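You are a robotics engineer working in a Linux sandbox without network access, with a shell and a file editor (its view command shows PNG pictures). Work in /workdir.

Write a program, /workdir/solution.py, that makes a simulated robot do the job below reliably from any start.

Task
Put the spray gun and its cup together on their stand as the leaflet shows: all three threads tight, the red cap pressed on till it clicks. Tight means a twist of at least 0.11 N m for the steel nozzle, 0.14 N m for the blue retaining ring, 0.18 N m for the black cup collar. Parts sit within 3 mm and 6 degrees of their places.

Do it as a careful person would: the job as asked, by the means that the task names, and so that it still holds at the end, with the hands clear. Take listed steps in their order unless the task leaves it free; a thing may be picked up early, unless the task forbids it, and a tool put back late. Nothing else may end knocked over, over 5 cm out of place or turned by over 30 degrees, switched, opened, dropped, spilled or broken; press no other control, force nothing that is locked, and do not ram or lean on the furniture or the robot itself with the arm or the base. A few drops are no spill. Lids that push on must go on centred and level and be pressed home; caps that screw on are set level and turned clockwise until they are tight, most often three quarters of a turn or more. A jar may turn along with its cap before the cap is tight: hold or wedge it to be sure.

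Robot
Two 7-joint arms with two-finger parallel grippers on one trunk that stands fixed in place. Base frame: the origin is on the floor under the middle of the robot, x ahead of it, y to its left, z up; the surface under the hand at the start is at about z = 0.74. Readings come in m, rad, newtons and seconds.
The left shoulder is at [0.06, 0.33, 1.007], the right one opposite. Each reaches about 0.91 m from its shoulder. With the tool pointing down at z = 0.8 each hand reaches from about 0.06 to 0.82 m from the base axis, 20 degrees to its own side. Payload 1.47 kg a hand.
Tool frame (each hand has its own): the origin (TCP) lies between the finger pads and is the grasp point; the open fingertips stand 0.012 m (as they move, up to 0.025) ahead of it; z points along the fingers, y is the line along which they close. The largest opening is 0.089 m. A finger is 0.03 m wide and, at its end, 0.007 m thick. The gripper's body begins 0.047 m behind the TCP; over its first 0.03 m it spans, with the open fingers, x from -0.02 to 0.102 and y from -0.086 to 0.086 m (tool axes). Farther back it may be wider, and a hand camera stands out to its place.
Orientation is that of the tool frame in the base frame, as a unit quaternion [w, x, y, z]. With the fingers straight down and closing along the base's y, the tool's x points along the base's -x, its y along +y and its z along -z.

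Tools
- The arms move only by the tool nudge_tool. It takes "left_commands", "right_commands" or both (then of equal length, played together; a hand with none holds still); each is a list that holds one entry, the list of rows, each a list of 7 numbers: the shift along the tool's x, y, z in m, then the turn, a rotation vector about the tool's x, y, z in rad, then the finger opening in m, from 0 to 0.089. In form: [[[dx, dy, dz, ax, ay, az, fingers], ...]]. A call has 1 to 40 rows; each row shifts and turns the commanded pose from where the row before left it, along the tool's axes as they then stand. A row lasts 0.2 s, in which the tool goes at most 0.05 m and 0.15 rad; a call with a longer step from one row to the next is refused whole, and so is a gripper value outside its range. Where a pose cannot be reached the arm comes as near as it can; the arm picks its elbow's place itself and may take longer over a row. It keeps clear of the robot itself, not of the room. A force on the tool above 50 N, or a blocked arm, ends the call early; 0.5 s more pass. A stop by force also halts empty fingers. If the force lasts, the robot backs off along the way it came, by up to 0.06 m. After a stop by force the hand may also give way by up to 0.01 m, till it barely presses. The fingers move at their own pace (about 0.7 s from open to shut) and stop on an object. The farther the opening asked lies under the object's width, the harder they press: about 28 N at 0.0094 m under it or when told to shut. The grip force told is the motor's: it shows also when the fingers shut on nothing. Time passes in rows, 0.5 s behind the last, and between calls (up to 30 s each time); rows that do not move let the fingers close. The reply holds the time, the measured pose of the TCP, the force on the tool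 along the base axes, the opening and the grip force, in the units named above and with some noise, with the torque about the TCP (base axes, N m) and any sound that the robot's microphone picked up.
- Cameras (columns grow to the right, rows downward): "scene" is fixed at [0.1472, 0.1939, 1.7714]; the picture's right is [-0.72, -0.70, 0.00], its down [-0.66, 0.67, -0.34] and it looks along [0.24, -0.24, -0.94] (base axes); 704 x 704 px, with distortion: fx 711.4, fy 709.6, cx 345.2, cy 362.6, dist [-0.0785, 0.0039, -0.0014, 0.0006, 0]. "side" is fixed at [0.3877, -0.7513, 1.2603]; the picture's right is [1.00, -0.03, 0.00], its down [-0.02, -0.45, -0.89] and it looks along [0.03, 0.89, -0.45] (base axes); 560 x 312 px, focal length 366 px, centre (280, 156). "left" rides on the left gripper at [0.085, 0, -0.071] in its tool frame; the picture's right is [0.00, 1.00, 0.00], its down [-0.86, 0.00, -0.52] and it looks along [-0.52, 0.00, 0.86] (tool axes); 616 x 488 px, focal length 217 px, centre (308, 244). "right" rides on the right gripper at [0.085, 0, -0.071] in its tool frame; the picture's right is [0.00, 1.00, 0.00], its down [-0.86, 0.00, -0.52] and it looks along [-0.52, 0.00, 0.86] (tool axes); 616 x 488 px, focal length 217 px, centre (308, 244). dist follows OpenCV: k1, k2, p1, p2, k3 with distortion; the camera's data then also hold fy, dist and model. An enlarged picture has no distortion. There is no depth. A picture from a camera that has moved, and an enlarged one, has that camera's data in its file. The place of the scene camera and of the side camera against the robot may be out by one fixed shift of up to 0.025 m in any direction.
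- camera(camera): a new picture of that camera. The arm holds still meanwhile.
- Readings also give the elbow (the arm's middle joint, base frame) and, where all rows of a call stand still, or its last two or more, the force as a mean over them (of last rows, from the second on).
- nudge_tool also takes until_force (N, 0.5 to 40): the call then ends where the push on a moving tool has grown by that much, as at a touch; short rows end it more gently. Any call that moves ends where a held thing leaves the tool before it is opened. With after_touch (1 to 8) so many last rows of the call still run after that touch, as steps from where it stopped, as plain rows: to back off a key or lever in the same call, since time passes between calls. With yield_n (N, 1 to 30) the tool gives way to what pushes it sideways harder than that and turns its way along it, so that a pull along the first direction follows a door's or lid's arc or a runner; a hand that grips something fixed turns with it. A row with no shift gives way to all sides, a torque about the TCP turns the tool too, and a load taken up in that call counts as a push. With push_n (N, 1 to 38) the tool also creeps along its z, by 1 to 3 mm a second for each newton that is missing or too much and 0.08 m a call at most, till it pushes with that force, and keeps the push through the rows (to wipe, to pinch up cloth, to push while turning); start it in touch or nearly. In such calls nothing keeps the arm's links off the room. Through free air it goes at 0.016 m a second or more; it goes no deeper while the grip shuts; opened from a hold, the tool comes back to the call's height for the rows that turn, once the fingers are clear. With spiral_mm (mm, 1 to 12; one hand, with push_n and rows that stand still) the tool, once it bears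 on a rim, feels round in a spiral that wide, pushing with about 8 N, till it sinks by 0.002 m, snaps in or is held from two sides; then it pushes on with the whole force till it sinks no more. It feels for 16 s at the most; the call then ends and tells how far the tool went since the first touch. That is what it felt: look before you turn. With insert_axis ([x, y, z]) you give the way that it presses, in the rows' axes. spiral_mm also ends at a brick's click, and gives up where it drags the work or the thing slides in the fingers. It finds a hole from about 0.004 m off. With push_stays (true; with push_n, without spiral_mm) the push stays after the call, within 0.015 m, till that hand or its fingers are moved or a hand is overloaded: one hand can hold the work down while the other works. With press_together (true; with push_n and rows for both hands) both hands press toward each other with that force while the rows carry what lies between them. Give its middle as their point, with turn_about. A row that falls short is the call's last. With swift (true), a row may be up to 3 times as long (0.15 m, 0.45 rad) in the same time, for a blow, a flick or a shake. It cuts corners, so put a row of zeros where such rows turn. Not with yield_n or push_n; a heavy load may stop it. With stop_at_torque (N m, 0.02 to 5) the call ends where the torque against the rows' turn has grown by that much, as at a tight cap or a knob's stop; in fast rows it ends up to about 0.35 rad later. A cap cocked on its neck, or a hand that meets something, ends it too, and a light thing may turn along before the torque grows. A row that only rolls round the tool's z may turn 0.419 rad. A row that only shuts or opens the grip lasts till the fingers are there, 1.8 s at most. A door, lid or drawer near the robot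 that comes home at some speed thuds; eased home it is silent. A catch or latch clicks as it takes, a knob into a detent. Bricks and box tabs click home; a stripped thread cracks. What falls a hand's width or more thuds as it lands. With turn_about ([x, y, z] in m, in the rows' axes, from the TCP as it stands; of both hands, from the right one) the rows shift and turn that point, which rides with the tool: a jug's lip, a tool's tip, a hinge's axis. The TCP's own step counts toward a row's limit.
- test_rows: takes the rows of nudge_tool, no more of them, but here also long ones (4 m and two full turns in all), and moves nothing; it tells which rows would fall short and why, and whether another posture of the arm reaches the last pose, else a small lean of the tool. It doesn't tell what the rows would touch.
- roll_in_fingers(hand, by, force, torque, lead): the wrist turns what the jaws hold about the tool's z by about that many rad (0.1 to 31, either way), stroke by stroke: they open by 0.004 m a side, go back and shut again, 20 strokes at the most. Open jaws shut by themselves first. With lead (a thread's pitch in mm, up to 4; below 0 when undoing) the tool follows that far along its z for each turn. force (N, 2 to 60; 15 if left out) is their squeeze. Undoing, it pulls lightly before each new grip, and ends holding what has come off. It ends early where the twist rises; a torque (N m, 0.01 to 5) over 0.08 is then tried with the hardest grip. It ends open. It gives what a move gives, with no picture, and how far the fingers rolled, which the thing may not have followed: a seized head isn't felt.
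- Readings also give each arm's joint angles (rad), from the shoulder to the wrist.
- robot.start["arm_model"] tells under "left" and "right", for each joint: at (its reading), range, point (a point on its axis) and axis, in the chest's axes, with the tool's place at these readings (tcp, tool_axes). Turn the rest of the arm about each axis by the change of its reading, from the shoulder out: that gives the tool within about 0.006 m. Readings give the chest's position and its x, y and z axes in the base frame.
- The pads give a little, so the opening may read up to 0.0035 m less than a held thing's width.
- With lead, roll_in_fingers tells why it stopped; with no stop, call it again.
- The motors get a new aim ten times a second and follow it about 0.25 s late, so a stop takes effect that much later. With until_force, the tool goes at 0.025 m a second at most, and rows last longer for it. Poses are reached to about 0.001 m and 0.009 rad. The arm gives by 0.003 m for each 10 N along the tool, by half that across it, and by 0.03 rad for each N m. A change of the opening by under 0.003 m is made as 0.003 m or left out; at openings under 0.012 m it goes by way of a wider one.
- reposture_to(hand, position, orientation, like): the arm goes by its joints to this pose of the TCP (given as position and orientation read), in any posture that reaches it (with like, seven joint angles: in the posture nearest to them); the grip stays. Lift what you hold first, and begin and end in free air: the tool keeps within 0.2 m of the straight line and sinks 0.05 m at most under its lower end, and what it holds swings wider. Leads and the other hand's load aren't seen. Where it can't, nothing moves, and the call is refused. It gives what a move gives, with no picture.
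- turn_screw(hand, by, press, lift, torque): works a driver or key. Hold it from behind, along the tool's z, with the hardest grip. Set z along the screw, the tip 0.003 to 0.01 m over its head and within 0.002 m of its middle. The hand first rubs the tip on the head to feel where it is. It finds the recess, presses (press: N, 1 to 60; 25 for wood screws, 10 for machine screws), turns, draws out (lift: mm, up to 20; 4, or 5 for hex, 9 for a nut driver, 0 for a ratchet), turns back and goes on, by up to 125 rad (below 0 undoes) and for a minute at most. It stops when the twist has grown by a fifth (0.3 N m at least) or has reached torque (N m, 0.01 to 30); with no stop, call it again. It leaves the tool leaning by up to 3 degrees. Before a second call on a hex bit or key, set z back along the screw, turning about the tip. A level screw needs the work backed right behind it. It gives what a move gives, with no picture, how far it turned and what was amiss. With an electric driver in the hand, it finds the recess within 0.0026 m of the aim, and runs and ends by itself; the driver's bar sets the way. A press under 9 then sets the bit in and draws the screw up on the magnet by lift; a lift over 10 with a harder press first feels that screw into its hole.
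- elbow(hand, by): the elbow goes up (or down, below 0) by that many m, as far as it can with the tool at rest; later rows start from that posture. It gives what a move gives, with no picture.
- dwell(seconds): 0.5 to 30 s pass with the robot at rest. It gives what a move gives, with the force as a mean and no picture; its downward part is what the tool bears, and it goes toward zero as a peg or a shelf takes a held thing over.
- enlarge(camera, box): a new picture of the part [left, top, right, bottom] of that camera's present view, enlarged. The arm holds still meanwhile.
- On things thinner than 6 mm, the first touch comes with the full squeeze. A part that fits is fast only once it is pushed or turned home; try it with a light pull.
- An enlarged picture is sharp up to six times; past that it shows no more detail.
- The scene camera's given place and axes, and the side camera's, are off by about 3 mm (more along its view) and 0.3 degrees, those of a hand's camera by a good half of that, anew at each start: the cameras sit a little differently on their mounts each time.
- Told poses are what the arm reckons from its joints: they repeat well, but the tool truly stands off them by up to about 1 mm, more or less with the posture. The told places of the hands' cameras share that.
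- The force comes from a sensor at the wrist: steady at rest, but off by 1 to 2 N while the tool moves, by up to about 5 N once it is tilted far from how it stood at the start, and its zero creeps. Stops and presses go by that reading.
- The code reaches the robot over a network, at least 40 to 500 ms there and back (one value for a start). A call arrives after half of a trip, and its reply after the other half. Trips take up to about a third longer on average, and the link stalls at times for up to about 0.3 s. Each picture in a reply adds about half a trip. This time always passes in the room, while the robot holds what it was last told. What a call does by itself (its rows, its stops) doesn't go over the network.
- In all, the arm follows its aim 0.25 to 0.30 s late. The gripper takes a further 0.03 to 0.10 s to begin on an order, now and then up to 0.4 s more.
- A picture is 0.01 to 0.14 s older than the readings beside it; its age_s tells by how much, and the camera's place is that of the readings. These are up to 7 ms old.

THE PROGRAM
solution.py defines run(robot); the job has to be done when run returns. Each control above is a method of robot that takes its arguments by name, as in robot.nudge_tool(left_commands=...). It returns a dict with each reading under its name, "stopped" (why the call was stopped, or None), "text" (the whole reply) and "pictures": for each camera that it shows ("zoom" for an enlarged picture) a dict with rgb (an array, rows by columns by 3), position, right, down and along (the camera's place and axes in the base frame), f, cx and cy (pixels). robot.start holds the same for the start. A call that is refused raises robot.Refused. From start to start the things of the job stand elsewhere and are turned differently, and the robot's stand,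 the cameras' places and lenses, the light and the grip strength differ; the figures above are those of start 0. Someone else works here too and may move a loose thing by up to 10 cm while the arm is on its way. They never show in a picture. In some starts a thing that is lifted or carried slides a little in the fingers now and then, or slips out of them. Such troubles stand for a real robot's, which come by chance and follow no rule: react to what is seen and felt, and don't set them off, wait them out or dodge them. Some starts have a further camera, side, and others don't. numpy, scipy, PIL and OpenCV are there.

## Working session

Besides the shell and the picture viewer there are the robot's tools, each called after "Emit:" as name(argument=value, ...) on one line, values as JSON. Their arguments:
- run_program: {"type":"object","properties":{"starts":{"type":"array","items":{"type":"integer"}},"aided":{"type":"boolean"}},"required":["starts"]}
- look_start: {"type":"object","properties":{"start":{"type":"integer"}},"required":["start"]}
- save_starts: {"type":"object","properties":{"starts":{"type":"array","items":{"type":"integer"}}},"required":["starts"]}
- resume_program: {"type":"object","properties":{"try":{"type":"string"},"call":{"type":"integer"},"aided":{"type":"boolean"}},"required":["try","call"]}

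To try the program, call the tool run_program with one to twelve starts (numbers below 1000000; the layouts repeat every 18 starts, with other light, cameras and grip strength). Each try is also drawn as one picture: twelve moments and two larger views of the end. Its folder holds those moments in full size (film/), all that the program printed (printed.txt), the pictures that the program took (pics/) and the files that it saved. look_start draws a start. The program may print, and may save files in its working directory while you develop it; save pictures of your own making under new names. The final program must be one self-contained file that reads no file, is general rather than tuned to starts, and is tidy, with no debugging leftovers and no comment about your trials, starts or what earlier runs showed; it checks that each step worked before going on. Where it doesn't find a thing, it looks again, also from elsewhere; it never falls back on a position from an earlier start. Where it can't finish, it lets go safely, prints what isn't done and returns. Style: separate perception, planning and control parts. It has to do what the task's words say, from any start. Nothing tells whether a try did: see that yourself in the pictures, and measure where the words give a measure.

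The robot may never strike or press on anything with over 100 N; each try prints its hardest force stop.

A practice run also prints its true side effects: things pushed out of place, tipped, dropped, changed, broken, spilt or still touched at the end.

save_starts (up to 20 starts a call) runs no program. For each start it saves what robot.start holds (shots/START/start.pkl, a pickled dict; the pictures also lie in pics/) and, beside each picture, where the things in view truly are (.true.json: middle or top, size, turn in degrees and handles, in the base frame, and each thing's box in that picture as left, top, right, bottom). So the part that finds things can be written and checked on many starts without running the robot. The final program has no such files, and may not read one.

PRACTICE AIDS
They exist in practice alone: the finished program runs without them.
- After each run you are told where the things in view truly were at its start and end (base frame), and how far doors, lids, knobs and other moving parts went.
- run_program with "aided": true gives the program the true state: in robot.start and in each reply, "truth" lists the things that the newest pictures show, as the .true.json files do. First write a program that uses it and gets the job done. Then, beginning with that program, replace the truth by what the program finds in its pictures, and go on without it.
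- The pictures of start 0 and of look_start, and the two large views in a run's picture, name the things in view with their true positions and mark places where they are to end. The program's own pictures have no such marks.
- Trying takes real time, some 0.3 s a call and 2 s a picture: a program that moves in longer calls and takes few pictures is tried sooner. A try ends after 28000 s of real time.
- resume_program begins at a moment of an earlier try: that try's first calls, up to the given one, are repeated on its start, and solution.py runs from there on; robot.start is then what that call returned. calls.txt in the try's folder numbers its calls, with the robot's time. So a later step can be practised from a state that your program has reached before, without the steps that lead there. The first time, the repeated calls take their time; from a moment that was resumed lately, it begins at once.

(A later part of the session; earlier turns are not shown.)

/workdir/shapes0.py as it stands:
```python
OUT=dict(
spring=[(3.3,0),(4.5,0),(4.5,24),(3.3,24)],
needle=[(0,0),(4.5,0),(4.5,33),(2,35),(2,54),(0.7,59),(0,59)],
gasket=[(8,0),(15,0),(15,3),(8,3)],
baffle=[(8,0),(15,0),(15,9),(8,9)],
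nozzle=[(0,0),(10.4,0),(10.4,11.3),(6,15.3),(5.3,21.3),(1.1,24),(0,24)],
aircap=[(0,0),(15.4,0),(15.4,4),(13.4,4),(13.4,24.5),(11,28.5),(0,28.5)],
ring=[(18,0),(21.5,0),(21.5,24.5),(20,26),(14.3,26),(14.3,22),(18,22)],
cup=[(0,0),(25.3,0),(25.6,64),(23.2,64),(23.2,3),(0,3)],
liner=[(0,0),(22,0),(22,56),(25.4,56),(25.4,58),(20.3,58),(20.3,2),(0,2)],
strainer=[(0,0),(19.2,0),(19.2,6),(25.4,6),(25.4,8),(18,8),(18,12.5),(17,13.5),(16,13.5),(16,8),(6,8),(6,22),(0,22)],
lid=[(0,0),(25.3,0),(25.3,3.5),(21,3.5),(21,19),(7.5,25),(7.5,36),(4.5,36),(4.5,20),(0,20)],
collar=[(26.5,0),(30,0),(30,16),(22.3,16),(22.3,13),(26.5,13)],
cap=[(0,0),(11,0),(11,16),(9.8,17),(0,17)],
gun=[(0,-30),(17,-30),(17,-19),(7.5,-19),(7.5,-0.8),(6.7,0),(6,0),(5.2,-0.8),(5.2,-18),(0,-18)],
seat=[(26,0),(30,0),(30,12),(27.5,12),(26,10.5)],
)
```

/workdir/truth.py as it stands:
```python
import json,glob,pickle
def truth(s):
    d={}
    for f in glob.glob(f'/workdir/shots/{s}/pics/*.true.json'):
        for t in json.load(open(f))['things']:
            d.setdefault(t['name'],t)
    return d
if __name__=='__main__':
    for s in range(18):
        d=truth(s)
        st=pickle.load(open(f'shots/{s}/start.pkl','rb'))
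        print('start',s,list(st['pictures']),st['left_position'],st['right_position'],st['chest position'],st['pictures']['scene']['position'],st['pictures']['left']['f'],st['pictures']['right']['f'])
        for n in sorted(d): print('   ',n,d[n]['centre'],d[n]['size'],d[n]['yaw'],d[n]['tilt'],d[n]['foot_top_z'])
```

View /workdir/pics/b.png

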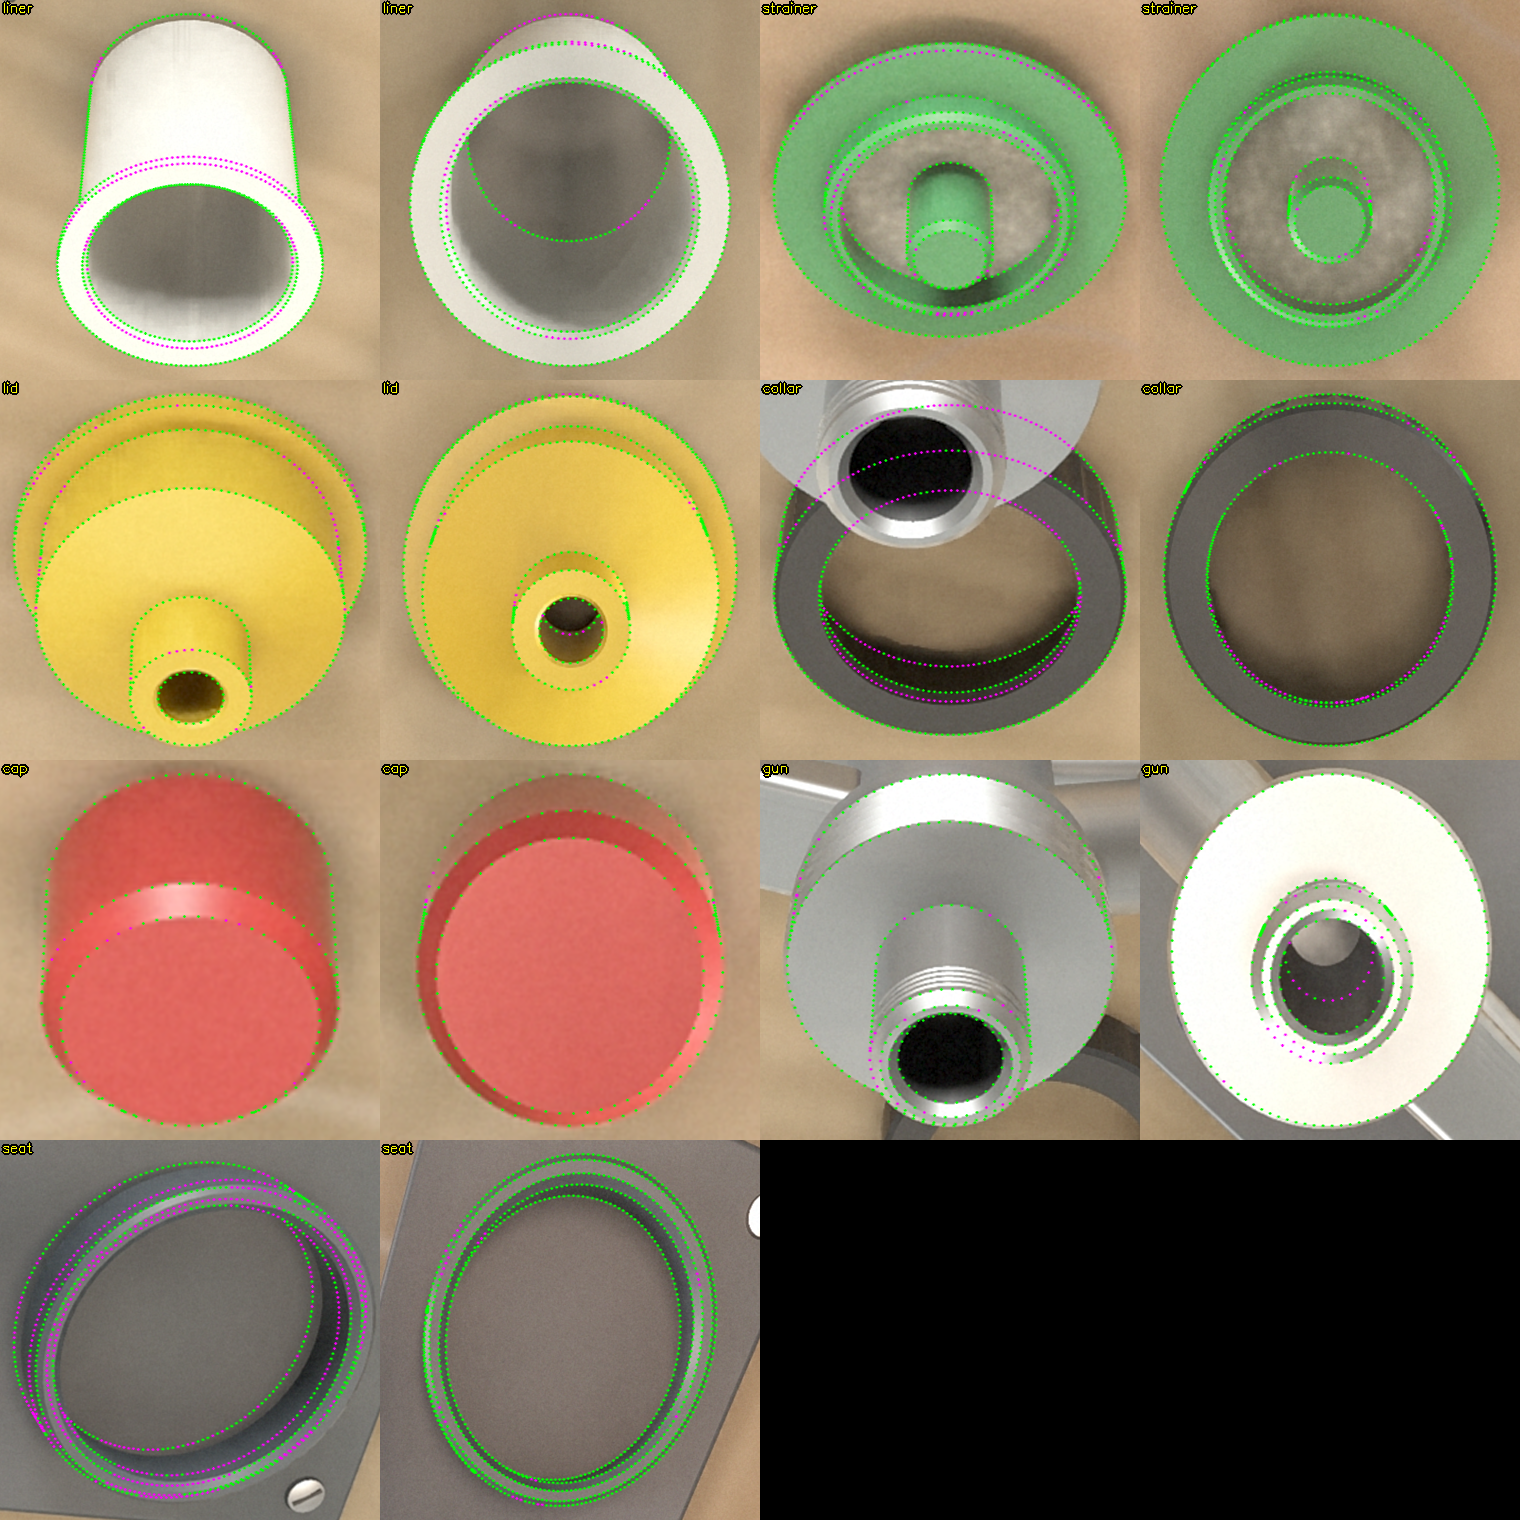

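```bash
cd /workdir; cat > shapes1.py <<'E'
OUT=dict(
spring=[(3.2,0),(4.5,0),(4.5,24),(3.2,24)],
needle=[(0,0),(4.5,0),(4.5,33),(2,35),(2,54),(0.7,59),(0,59)],
gasket=[(7.9,0.6),(15,0.6),(15,2.4),(14.4,3),(8.5,3),(7.9,2.4)],
baffle=[(7.9,0.7),(15,0.7),(15,8.3),(14.3,9),(7.9,9)],
nozzle=[(0,0),(10.5,0),(10.5,11),(6,15),(5.2,21),(1.2,24),(0,24)],
aircap=[(0,0),(15.4,0),(15.4,4),(13.5,4),(13.5,24),(11,28),(1.8,28),(1.8,22),(0,22)],
ring=[(17.2,0),(20.5,0),(21.4,1),(21.4,24.3),(20,26),(14,26),(14,22),(17.2,22)],
cup=[(0,0),(24,0),(26,2),(26,64),(24,64),(23,63),(23,4),(0,4)],
liner=[(0,0),(20,0),(22.4,2.5),(22.4,56),(25.5,56),(25.5,58),(20.7,58),(19.8,57),(19.8,3),(0,3)],
strainer=[(0,0),(19.2,0),(19.2,6),(25.4,6),(25.4,8),(18,8),(18,12),(17,13),(16,13),(16,7),(6,7),(6,21),(5,22),(0,22)],
lid=[(0,0),(25.4,0),(25.4,3),(21.4,3),(21.4,18),(8,24),(8,36),(4.3,36),(4.3,20),(0,20)],
collar=[(26,0),(29,0),(30,1),(30,16),(22.3,16),(22.3,13),(26,13)],
cap=[(0,0),(11,0),(11,15),(9.5,17),(0,17)],
gun=[(0,-30),(16.5,-30),(16.5,-18),(7.5,-18),(7.5,-1.2),(6.5,0),(5.7,0),(4.9,-1.2),(4.9,-28),(0,-28)],
seat=[(26.5,0),(31,0),(31,15),(30,16),(28,16),(26.5,14.5)],
)
E
python3 t4.py gasket ring cup liner collar cap seat; python3 t3.py | grep -v "^left\|^right"
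```

```text
gasket= [(7.9, 0.7), (15.0, 0.7), (15.0, 2.5), (15.0, 2.5), (7.8, 2.5), (7.9, 2.5)] , # [-1.8 -1.2 -0.6] [0.98, 0.73, 0.86, 0.99]
ring= [(17.5, -0.0), (20.5, -0.0), (21.4, 1.0), (21.4, 24.2), (20.0, 26.0), (14.0, 26.0), (14.0, 22.0), (17.5, 22.0)] , # [-1.3 -0.9 -0.9] [0.98, 0.89, 0.86, 0.9]
cup= [(0.0, -0.0), (23.9, -0.0), (26.0, 1.6), (26.0, 63.9), (23.9, 63.9), (22.8, 62.8), (22.8, 4.3), (0.0, 4.3)] , # [-1.3  0.1  0.9] [0.9, 0.79, 0.85, 0.88]
liner= [(0.0, 0.0), (20.0, 0.0), (22.4, 2.8), (22.4, 55.8), (25.5, 55.8), (25.5, 57.8), (20.7, 57.8), (19.8, 56.7), (19.8, 3.4), (0.0, 3.4)] , # [-0.9  0.   0.9] [0.83, 0.74, 0.82, 0.85]
collar= [(26.7, 0.0), (29.0, 0.0), (29.9, 1.1), (29.9, 15.5), (22.2, 15.5), (22.2, 13.0), (26.7, 13.0)] , # [-0.5  0.2  0.4] [0.83, 0.58, 0.75, 0.84]
cap= [(0.0, 0.0), (10.9, 0.0), (10.9, 14.4), (9.5, 16.5), (0.0, 16.5)] , # [-1.   0.3  1.5] [0.96, 0.89, 0.86, 0.92]
seat= [(26.3, 0.0), (30.9, 0.0), (30.9, 12.8), (29.9, 13.8), (27.9, 13.8), (26.3, 12.3)] , # [0.5 0.6 1.4] [0.82, 0.64, 0.8, 0.9, 0.9]
[-0.83  0.16 -0.11  1.39 -3.08  3.62  1.09 -0.17  0.42  3.16 -0.02 -1.23] [0.09 0.2  0.09 0.14 0.2  0.04 0.23 0.11 0.09 0.1  0.17 0.18 0.28 0.18
 0.08 0.09 0.31 0.04 0.43 0.35]
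[-1.18 -0.04 -0.02  0.01 -0.8  -0.03  1.14 -0.24  0.46  0.    0.    0.  ] [0.05 0.13 0.08 0.14 0.17]
[-0.91  0.   -0.03  0.01 -2.17  2.48  1.13 -0.19  0.53  0.    0.    0.  ] [0.05 0.17 0.02 0.15 0.22 0.11 0.22 0.03 0.08 0.08]
[-1.23 -0.35 -0.2   1.32 -0.46  0.98  1.09 -0.12 -0.44  0.    0.    0.  ] [0.12 0.12 0.21 0.17 0.23 0.03]
[-0.98 -0.04  0.01  0.09 -1.75  1.81  1.14 -0.19  0.44  0.    0.    0.  ] [0.06 0.01 0.2  0.15 0.05 0.05]
[-0.63  0.3   0.13  2.77 -3.78  2.06  1.07 -0.2   0.23  0.    0.    0.  ] [0.14 0.14 0.21 0.09 0.11 0.09]
[-0.17 -0.78 -0.73 -5.1  -2.2   2.58  1.02 -0.69 -0.51  2.61 -0.61 -3.54] [0.23 0.12 0.1  0.14 0.1  0.38 0.14 0.1  0.15 0.31 0.23 0.19 0.14 0.31
 0.09 0.29 0.69 0.35 0.15 0.17]
[-0.49 -0.07 -0.14  0.03 -0.37 -0.05  1.   -0.66 -0.79  0.    0.    0.  ] [0.2  0.12 0.12 0.15 0.07]
[-0.23 -0.33 -0.34 -0.11 -1.63  2.5   1.08 -0.7  -1.22  0.    0.    0.  ] [0.27 0.1  0.14 0.09 0.19 0.34 0.14 0.08 0.17 0.27]
[-0.47 -0.02 -0.04 -1.47 -0.6  -0.64  0.87 -0.7  -0.29  0.    0.    0.  ] [0.08 0.08 0.15 0.11 0.03 0.06]
[-0.19 -0.44 -0.44 -0.01 -1.81  2.89  1.05 -0.73 -1.47  0.    0.    0.  ] [0.23 0.12 0.19 0.3  0.14 0.2 ]
[-0.23 -0.44 -0.28 -2.27 -1.95  0.88  1.01 -0.59 -0.79  0.    0.    0.  ] [0.14 0.09 0.08 0.15 0.26 0.15]
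```

View /workdir/pics/a.png

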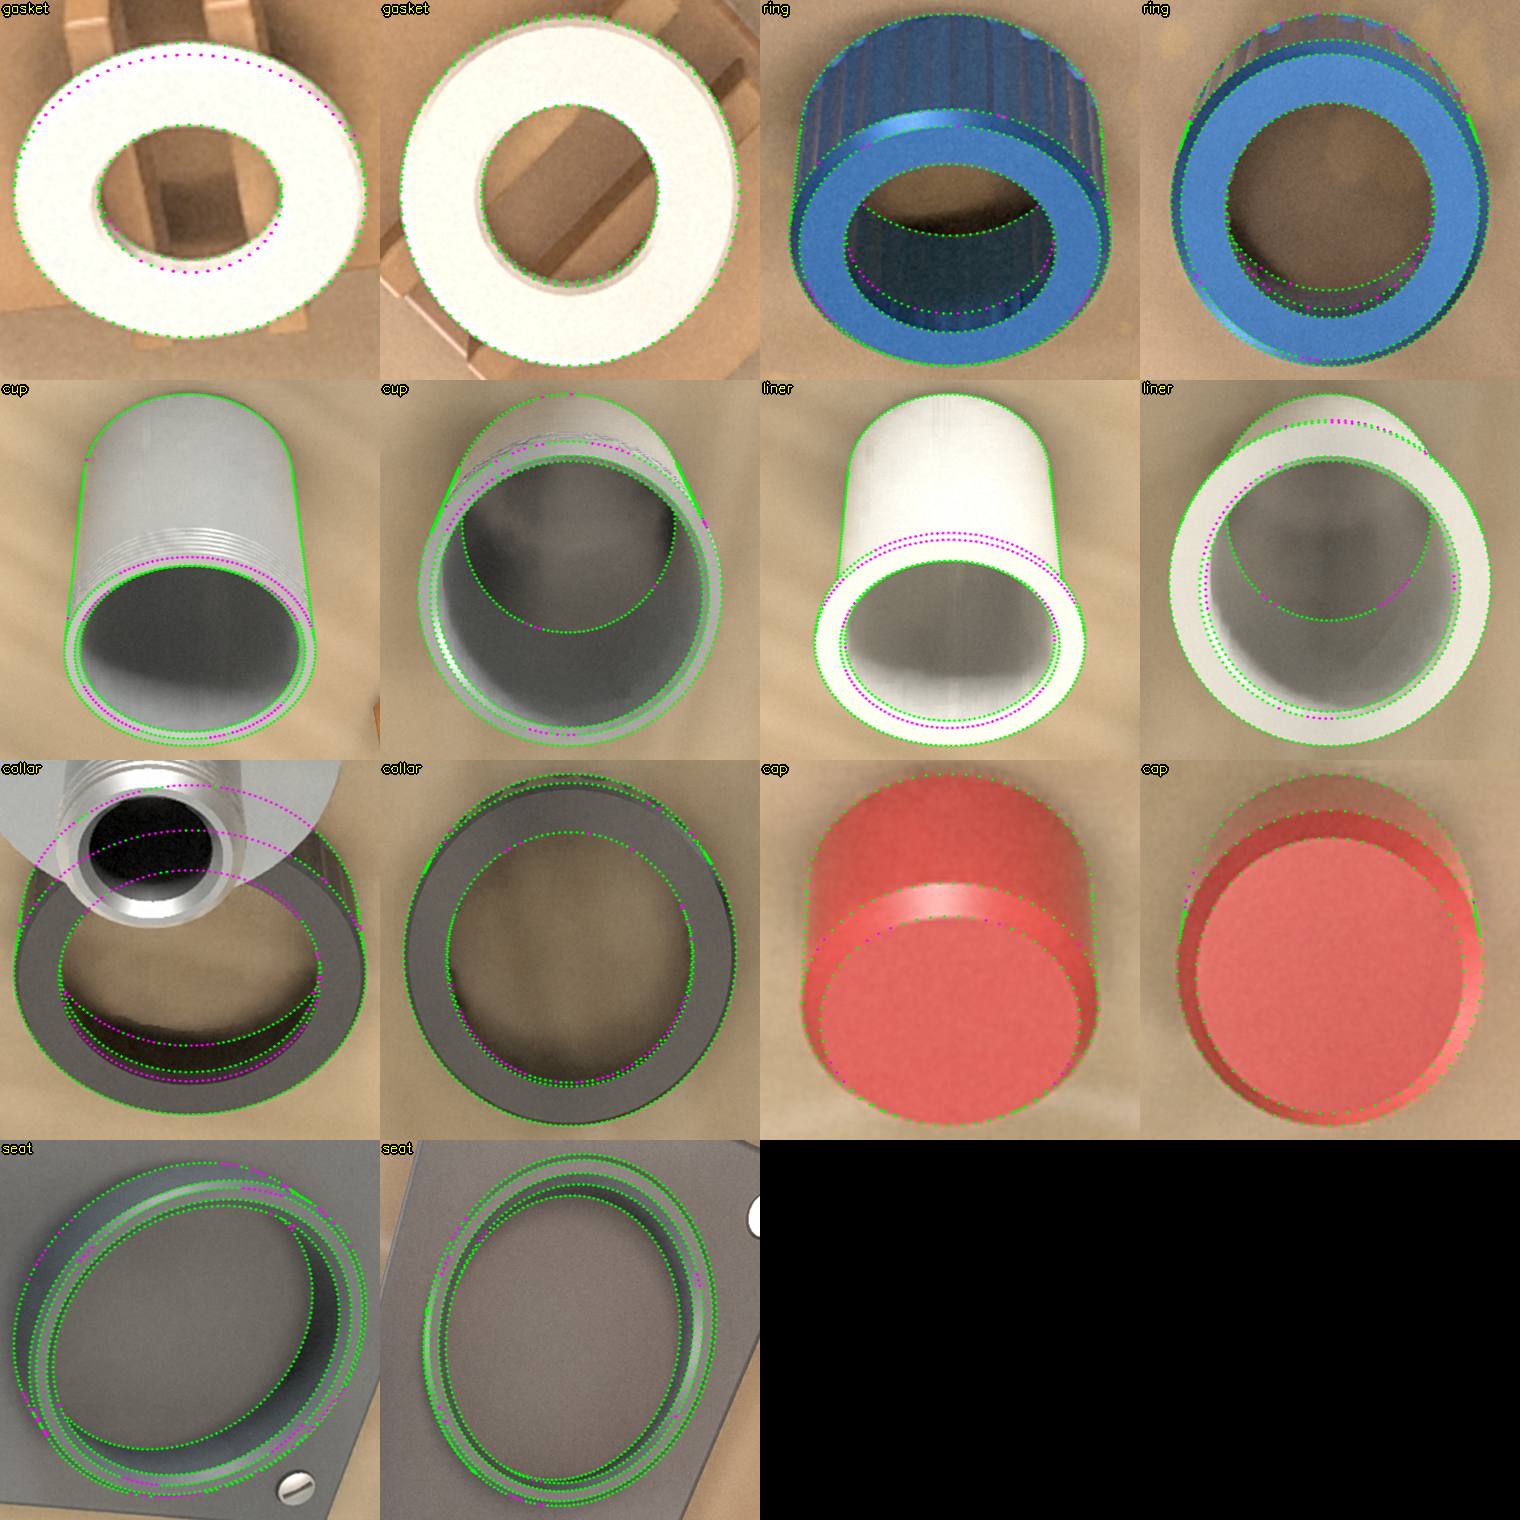

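```bash
cd /workdir && ls -la . src runs && cat build.sh
```

```text
.:
total 128
drwxr-xr-x  8 agent agent  4096 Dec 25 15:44 .
drwxr-xr-x 22 root  root   4096 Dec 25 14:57 ..
drwxr-xr-x  2 agent agent  4096 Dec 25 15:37 __pycache__
-rwxr-xr-x  1 agent agent   174 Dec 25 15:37 build.sh
-rw-r--r--  1 agent agent  2428 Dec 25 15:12 devlib.py
-rw-r--r--  1 agent agent   327 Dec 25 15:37 devsave.py
-rw-r--r--  1 agent agent  1501 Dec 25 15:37 dv.py
-rw-r--r--  1 agent agent  2948 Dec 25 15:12 ex1.py
-rw-r--r--  1 agent agent  2133 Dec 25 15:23 ex2.py
-rw-r--r--  1 agent agent   764 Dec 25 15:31 ex3.py
-rw-r--r--  1 agent agent  1656 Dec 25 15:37 ex4.py
-rw-r--r--  1 agent agent   666 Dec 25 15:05 mont.py
drwxr-xr-x  2 agent agent  4096 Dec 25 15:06 pics
-rw-r--r--  1 agent agent  1237 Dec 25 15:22 rect.py
drwxr-xr-x  9 agent agent  4096 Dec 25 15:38 runs
-rw-r--r--  1 agent agent  1008 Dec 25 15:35 shapes0.py
-rw-r--r--  1 agent agent  1117 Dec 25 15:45 shapes1.py
drwxr-xr-x 20 agent agent  4096 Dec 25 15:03 shots
-rw-r--r--  1 agent agent 23944 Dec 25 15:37 solution.py
drwxr-xr-x  2 agent agent  4096 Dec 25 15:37 src
drwxr-xr-x  3 agent agent  4096 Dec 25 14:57 start0
-rw-r--r--  1 agent agent   989 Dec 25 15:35 t1.py
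-rw-r--r--  1 agent agent  1202 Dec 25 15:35 t2.py
-rw-r--r--  1 agent agent  1395 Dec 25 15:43 t3.py
-rw-r--r--  1 agent agent  2633 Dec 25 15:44 t4.py
-rw-r--r--  1 agent agent   651 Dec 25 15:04 truth.py

runs:
total 36
drwxr-xr-x 9 agent agent 4096 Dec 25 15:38 .
drwxr-xr-x 8 agent agent 4096 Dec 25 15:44 ..
drwxr-xr-x 4 agent agent 4096 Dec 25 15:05 002_start3
drwxr-xr-x 4 agent agent 4096 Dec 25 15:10 003_start5
drwxr-xr-x 4 agent agent 4096 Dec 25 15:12 004_start5
drwxr-xr-x 4 agent agent 4096 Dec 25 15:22 005_start5
drwxr-xr-x 4 agent agent 4096 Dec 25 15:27 006_start3
drwxr-xr-x 4 agent agent 4096 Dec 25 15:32 007_start11
drwxr-xr-x 4 agent agent 4096 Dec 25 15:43 008_start11

src:
total 36
drwxr-xr-x 2 agent agent 4096 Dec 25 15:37 .
drwxr-xr-x 8 agent agent 4096 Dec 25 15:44 ..
-rw-r--r-- 1 agent agent 6361 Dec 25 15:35 a_geometry.py
-rw-r--r-- 1 agent agent 7947 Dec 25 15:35 c_fitting.py
-rw-r--r-- 1 agent agent 3194 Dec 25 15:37 g_reach.py
-rw-r--r-- 1 agent agent 4459 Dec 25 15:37 k_arm.py
#!/bin/bash
# build.sh [dev files...] : joins src into solution.py
cd /workdir; cat src/[a-y]_*.py "$@" > solution.py; python3 -m py_compile solution.py && wc -l solution.py
```

```bash
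cd /workdir && cat src/a_geometry.py src/c_fitting.py
```

```text
"""Assemble the spray gun and its cup on their stand, in the leaflet's order."""

from dataclasses import dataclass

import cv2
import numpy as np
from scipy.optimize import least_squares
from scipy.spatial.transform import Rotation

# =============================================================================
# Geometry
# =============================================================================

MM = 0.001
UP = np.array([0.0, 0.0, 1.0])
TOOL_DOWN = np.diag([-1.0, 1.0, -1.0])


def turn(vector):
    """Rotation matrix of a rotation vector."""
    return Rotation.from_rotvec(vector).as_matrix()


def turn_vector(matrix):
    return Rotation.from_matrix(matrix).as_rotvec()


def norm(vectors):
    return np.linalg.norm(vectors, axis=-1)


def unit(vectors):
    return vectors / np.maximum(norm(vectors), 1e-12)[..., None]


def heading(angle):
    return np.array([np.cos(angle), np.sin(angle), 0.0])


def wrap(angle, period=2 * np.pi):
    return (angle + period / 2) % period - period / 2


class Pose:
    """A frame: its origin and its axes (as columns) in a parent frame."""

    def __init__(self, origin, axes=None):
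        self.origin = np.array(origin, float)
        self.axes = np.eye(3) if axes is None else np.array(axes, float)

    def outward(self, points):
        return np.asarray(points) @ self.axes.T + self.origin

    def inward(self, points):
        return (np.asarray(points) - self.origin) @ self.axes

    def __mul__(self, other):
        return Pose(self.outward(other.origin), self.axes @ other.axes)

    def inverse(self):
        return Pose(-self.origin @ self.axes, self.axes.T)

    def shifted(self, shift):
        return Pose(self.origin + shift, self.axes)

    def at_height(self, z):
        return Pose([self.origin[0], self.origin[1], z], self.axes)

    @property
    def tilt(self):
        """Angle between the frame's z axis and the vertical line."""
        return float(np.arccos(min(1.0, abs(self.axes[2, 2]))))


class Shape:
    """A solid of revolution, given by its closed (radius, height) outline in mm."""

    CELL = 0.1 * MM

    def __init__(self, outline):
        self.outline = np.array(outline, float) * MM
        self.radius, self.height = self.outline.max(axis=0)
        self.low = self.outline[:, 1].min()
        cells = np.round((self.outline - [0, self.low]) / self.CELL).astype(np.int32)
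        section = np.zeros((cells[:, 1].max() + 3, cells[:, 0].max() + 3), np.uint8)
        cv2.fillPoly(section, [cells], 1)
        self.section = cv2.erode(section, np.ones((3, 3), np.uint8)).astype(bool)

    def hides(self, points, eye):
        """Which points does the solid hide from the eye? All in the solid's frame."""
        steps = np.arange(0.4 * MM, 2 * self.radius + self.height - self.low, 0.5 * MM)
        along = points[:, None] + unit(eye - points)[:, None] * steps[:, None]
        rows = np.round((along[..., 2] - self.low) / self.CELL).astype(int)
        columns = np.round(norm(along[..., :2]) / self.CELL).astype(int)
        last_row, last_column = np.array(self.section.shape) - 1
        inside = self.section[np.clip(rows, 0, last_row), np.minimum(columns, last_column)]
        return (inside & (rows > 0)).any(axis=1)

    def edges(self, eye, spacing=MM):
        """Points and directions of the creases and contours that the eye can see."""
        points, directions = [], []
        bearing, distance = np.arctan2(eye[1], eye[0]), max(norm(eye[:2]), 1e-6)
        for (r, z), (next_r, next_z) in zip(self.outline, np.roll(self.outline, -1, axis=0)):
            if r > 0:
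                angles = np.linspace(0, 2 * np.pi, max(16, int(2 * np.pi * r / spacing)), endpoint=False)
                c, s = np.cos(angles), np.sin(angles)
                points.append(np.stack([r * c, r * s, np.full_like(c, z)], 1))
                directions.append(np.stack([-s, c, 0 * c], 1))
            if next_z - z > 2 * MM and r > 0:
                cosine = (r + (next_r - r) / (next_z - z) * (eye[2] - z)) / distance
                for angle in bearing + np.arccos(cosine) * np.array([-1, 1]) if abs(cosine) < 1 else []:
                    start, end = r * heading(angle) + z * UP, next_r * heading(angle) + next_z * UP
                    shares = np.linspace(0, 1, max(3, int(norm(end - start) / spacing) + 2))[1:-1, None]
                    points.append(start + shares * (end - start))
                    directions.append(np.tile(unit(end - start), (len(shares), 1)))
        points, directions = np.concatenate(points), np.concatenate(directions)
        seen = ~self.hides(points, eye)
        return points[seen], directions[seen]


def fingertip_lead(opening):
    """How far the fingertips stand ahead of the TCP; the fingers swing on a linkage."""
    return np.sqrt(0.055 ** 2 - (opening / 2 - 0.0089) ** 2) - 0.030


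def hand_boxes(opening):
    """The hand as boxes (low corner, high corner) in the tool frame; the camera comes last."""
    tip, pad = fingertip_lead(opening), opening / 2
    finger = [((-0.015, pad, tip - 0.011), (0.015, pad + 0.007, tip)),
              ((-0.015, pad, tip - 0.040), (0.015, pad + 0.0135, tip - 0.010)),
              ((-0.015, pad, tip - 0.056), (0.015, pad + 0.022, tip - 0.040)),
              ((-0.009, pad, tip - 0.095), (0.009, pad + 0.036, tip - 0.052)),
              ((-0.009, pad, tip - 0.095), (0.009, pad + 0.050, tip - 0.060))]
    mirrored = [((low[0], -high[1], low[2]), (high[0], -low[1], high[2])) for low, high in finger]
    body = [((-0.030, -0.055, -0.100), (0.030, 0.055, -0.048)),
            ((-0.038, -0.052, -0.160), (0.038, 0.052, -0.100)),
            ((-0.050, -0.055, -0.230), (0.050, 0.055, -0.160)),
            ((-0.059, -0.020, -0.122), (-0.030, 0.020, -0.081)),
            ((0.030, -0.010, -0.130), (0.080, 0.010, -0.090)),
            ((0.068, -0.021, -0.102), (0.110, 0.021, -0.062))]
    return np.array(finger + mirrored + body)


def boxes_hide(boxes, points, eye):
    """Which points do the boxes hide from the eye? All in the boxes' frame."""
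    way = (points - eye)[:, None]
    way = np.where(np.abs(way) < 1e-9, 1e-9, way)
    first, second = (boxes[:, 0] - eye) / way, (boxes[:, 1] - eye) / way
    enter, leave = np.minimum(first, second).max(-1), np.maximum(first, second).min(-1)
    return ((enter < leave) & (enter < 1) & (leave > 0)).any(axis=1)


# =============================================================================
# Perception: fitting shapes to pictures
# =============================================================================

def sample(image, pixels):
    """Values of an image at (column, row) places; the border is repeated."""
    flat = (pixels.reshape(-1, 2) - 0.5).astype(np.float32)
    grid = np.resize(flat, (-(-len(flat) // 1024), 1024, 2))
    values = cv2.remap(image, grid, None, cv2.INTER_LINEAR, borderMode=cv2.BORDER_REPLICATE)
    return values.reshape(-1, *image.shape[2:])[:len(flat)].reshape(pixels.shape[:-1] + image.shape[2:])


class View:
    """A picture of a hand's camera, with the pose of that hand and its opening."""

    def __init__(self, picture, tool, opening, mount_error):
        self.rgb = picture["rgb"]
        self.focal = picture["f"]
        self.centre = np.array([picture["cx"], picture["cy"]])
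        self.size = np.array(self.rgb.shape[1::-1])
        axes = np.stack([picture["right"], picture["down"], picture["along"]], 1)
        self.told = Pose(picture["position"], Rotation.from_matrix(axes).as_matrix())
        self.tool, self.opening = tool, opening
        self.camera = self.corrected(mount_error)
        self._tensors = {}

    def corrected(self, mount_error):
        """The camera's pose, given its shift and turn on the mount in its own axes."""
        return self.told * Pose(mount_error[:3], turn(mount_error[3:]))

    def project(self, points, camera=None):
        local = (camera or self.camera).inward(points)
        return self.centre + self.focal * local[..., :2] / np.maximum(local[..., 2:], 1e-3)

    def pixels_per_metre(self, point):
        return self.focal / max(self.camera.inward(point)[2], 1e-3)

    def shows(self, points, margin=0.5 * MM):
        """Which points lie inside the picture and are not hidden by the hand itself?"""
        pixels = self.project(points)
        inside = ((pixels > 3) & (pixels < self.size - 3)).all(axis=-1)
        boxes = hand_boxes(self.opening)[:-2] + np.array([-margin, margin])[:, None]
        return inside & ~boxes_hide(boxes, self.tool.inward(points), self.tool.inward(self.camera.origin))

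    def contrast(self, pixels, normals, blur):
        """Squared colour gradient across and along an edge, in units of the picture's grain."""
        blur = round(blur * 4) / 4
        if blur not in self._tensors:
            image = cv2.GaussianBlur(np.log(self.rgb.astype(np.float32) + 25), (0, 0), blur)
            dx, dy = (cv2.Sobel(image, cv2.CV_32F, *order, scale=blur / 8) for order in ((1, 0), (0, 1)))
            tensor = np.stack([(dx * dx).sum(2), (dx * dy).sum(2), (dy * dy).sum(2)], 2)
            self._tensors[blur] = tensor / (3 * np.median(tensor[..., 0] + tensor[..., 2]) + 0.025 ** 2)
        xx, xy, yy = np.moveaxis(sample(self._tensors[blur], pixels), -1, 0)
        across = np.maximum(xx * normals[..., 0] ** 2 + 2 * xy * normals[..., 0] * normals[..., 1]
                            + yy * normals[..., 1] ** 2, 0)
        return across, xx + yy - across


@dataclass
class Fit:
    pose: Pose
    support: float          # share of the expected edges that the pictures show


def expected_edges(view, shape, pose, others=(), spacing=MM):
    """Edge points of a posed shape (in its own frame) that a view shows, and their normals in it."""
    points, directions = shape.edges(pose.inward(view.camera.origin), spacing)
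    world = pose.outward(points)
    seen = view.shows(world)
    for other, other_pose in others:
        seen &= ~other.hides(other_pose.inward(world), other_pose.inward(view.camera.origin))
    along = unit(view.project(pose.outward(points + 0.1 * MM * directions)) - view.project(world))
    return points[seen], np.stack([-along[seen, 1], along[seen, 0]], 1)


def edge_scores(view, shape, pose, shifts, step, others=()):
    """How well the shape's edges meet edges of the picture, for each shift of its pose."""
    points, normals = expected_edges(view, shape, pose, others, max(2 * step, shape.radius / 8))
    if len(points) < 12:
        return np.zeros(len(shifts))
    blur = np.clip(0.5 * step * view.pixels_per_metre(pose.origin), 1.0, 6.0)
    across, along = view.contrast(view.project(pose.outward(points) + shifts[:, None]), normals, blur)
    return ((across - along) / (across + along + 2 * np.sqrt(across) + 1)).mean(axis=1)


def search(views, shape, pose, reach, others=(), directions=np.eye(3)[:2]):
    """Shift the pose along two directions, by up to reach, to where the edges fit best."""
    while True:
        step = max(reach / 12, 0.25 * MM)
        line = np.arange(-np.ceil(reach / step), np.ceil(reach / step) + 1) * step
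        shifts = np.stack(np.meshgrid(line, line), -1).reshape(-1, 2) @ directions
        scores = sum(edge_scores(view, shape, pose, shifts, step, others) for view in views)
        pose = pose.shifted(shifts[np.argmax(scores)])
        if step < 0.5 * MM:
            return pose
        reach = 2.5 * step


def snap(view, shape, pose, reach, others=()):
    """Find, for each expected edge point, the picture's edge within reach of it."""
    points, normals = expected_edges(view, shape, pose, others)
    if not len(points):
        return points, normals, normals, np.zeros(0)
    reach = max(reach * view.pixels_per_metre(pose.origin), 1.5)
    offsets = np.linspace(-reach, reach, 25)
    pixels = view.project(pose.outward(points))
    across, along = view.contrast(pixels[:, None] + normals[:, None] * offsets[:, None], normals[:, None], 1.25)
    strength = np.sqrt(across)
    inner = strength[:, 1:-1]
    peaks = (inner > strength[:, :-2]) & (inner >= strength[:, 2:]) & (across > 3 * along)[:, 1:-1]
    trust = peaks * inner ** 2 / (inner ** 2 + 1)
    best = np.argmax(trust * np.sqrt(inner) * np.exp(-1.5 * (offsets[1:-1] / reach) ** 2), axis=1)
    rows = np.arange(len(points))
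    before, at, after = (strength[rows, best + k] for k in range(3))
    fraction = np.clip(0.5 * (before - after) / np.minimum(before - 2 * at + after, -1e-9), -0.5, 0.5)
    found = offsets[best + 1] + fraction * (offsets[1] - offsets[0])
    return points, normals, pixels + normals * found[:, None], trust[rows, best]


def edge_misfit(view, matches, pose, camera=None):
    """Weighted distances (in units of 0.15 mm) between expected and found edges."""
    points, normals, found, trust = matches
    gaps = ((view.project(pose.outward(points), camera) - found) * normals).sum(axis=1)
    return np.sqrt(trust) * gaps / max(0.15 * MM * view.pixels_per_metre(pose.origin), 0.5)


def support(views, shape, pose, others=()):
    trust = np.concatenate([snap(view, shape, pose, 0.4 * MM, others)[3] for view in views])
    return float(trust.mean()) if len(trust) >= 20 else 0.0


def refine(views, shape, start, height_slack=0.0, tilt_slack=0.0, others=()):
    """Least-squares pose of a shape; the slacks tell how far its height and tilt may be off."""
    slack = np.array([0.02, 0.02, height_slack, tilt_slack, tilt_slack])
    free = slack > 0

    def posed(values):
        change = np.zeros(6)
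        change[:5][free] = values * slack[free]
        return Pose(start.origin + change[:3], turn(change[3:]) @ start.axes)

    def misfit(values):
        pose = posed(values)
        return np.concatenate([edge_misfit(v, m, pose) for v, m in zip(views, matches)] + [values] * 4)

    values = np.zeros(free.sum())
    for reach in (1.0 * MM, 0.7 * MM, 0.5 * MM, 0.4 * MM):
        matches = [snap(view, shape, posed(values), reach, others) for view in views]
        values = least_squares(misfit, values, loss="cauchy", x_scale="jac", max_nfev=12).x
    return Fit(posed(values), support(views, shape, posed(values), others))


def locate(views, shape, guess, reach, height_slack=0.0, tilt_slack=0.0, others=()):
    return refine(views, shape, search(views, shape, guess, reach, others), height_slack, tilt_slack, others)
```

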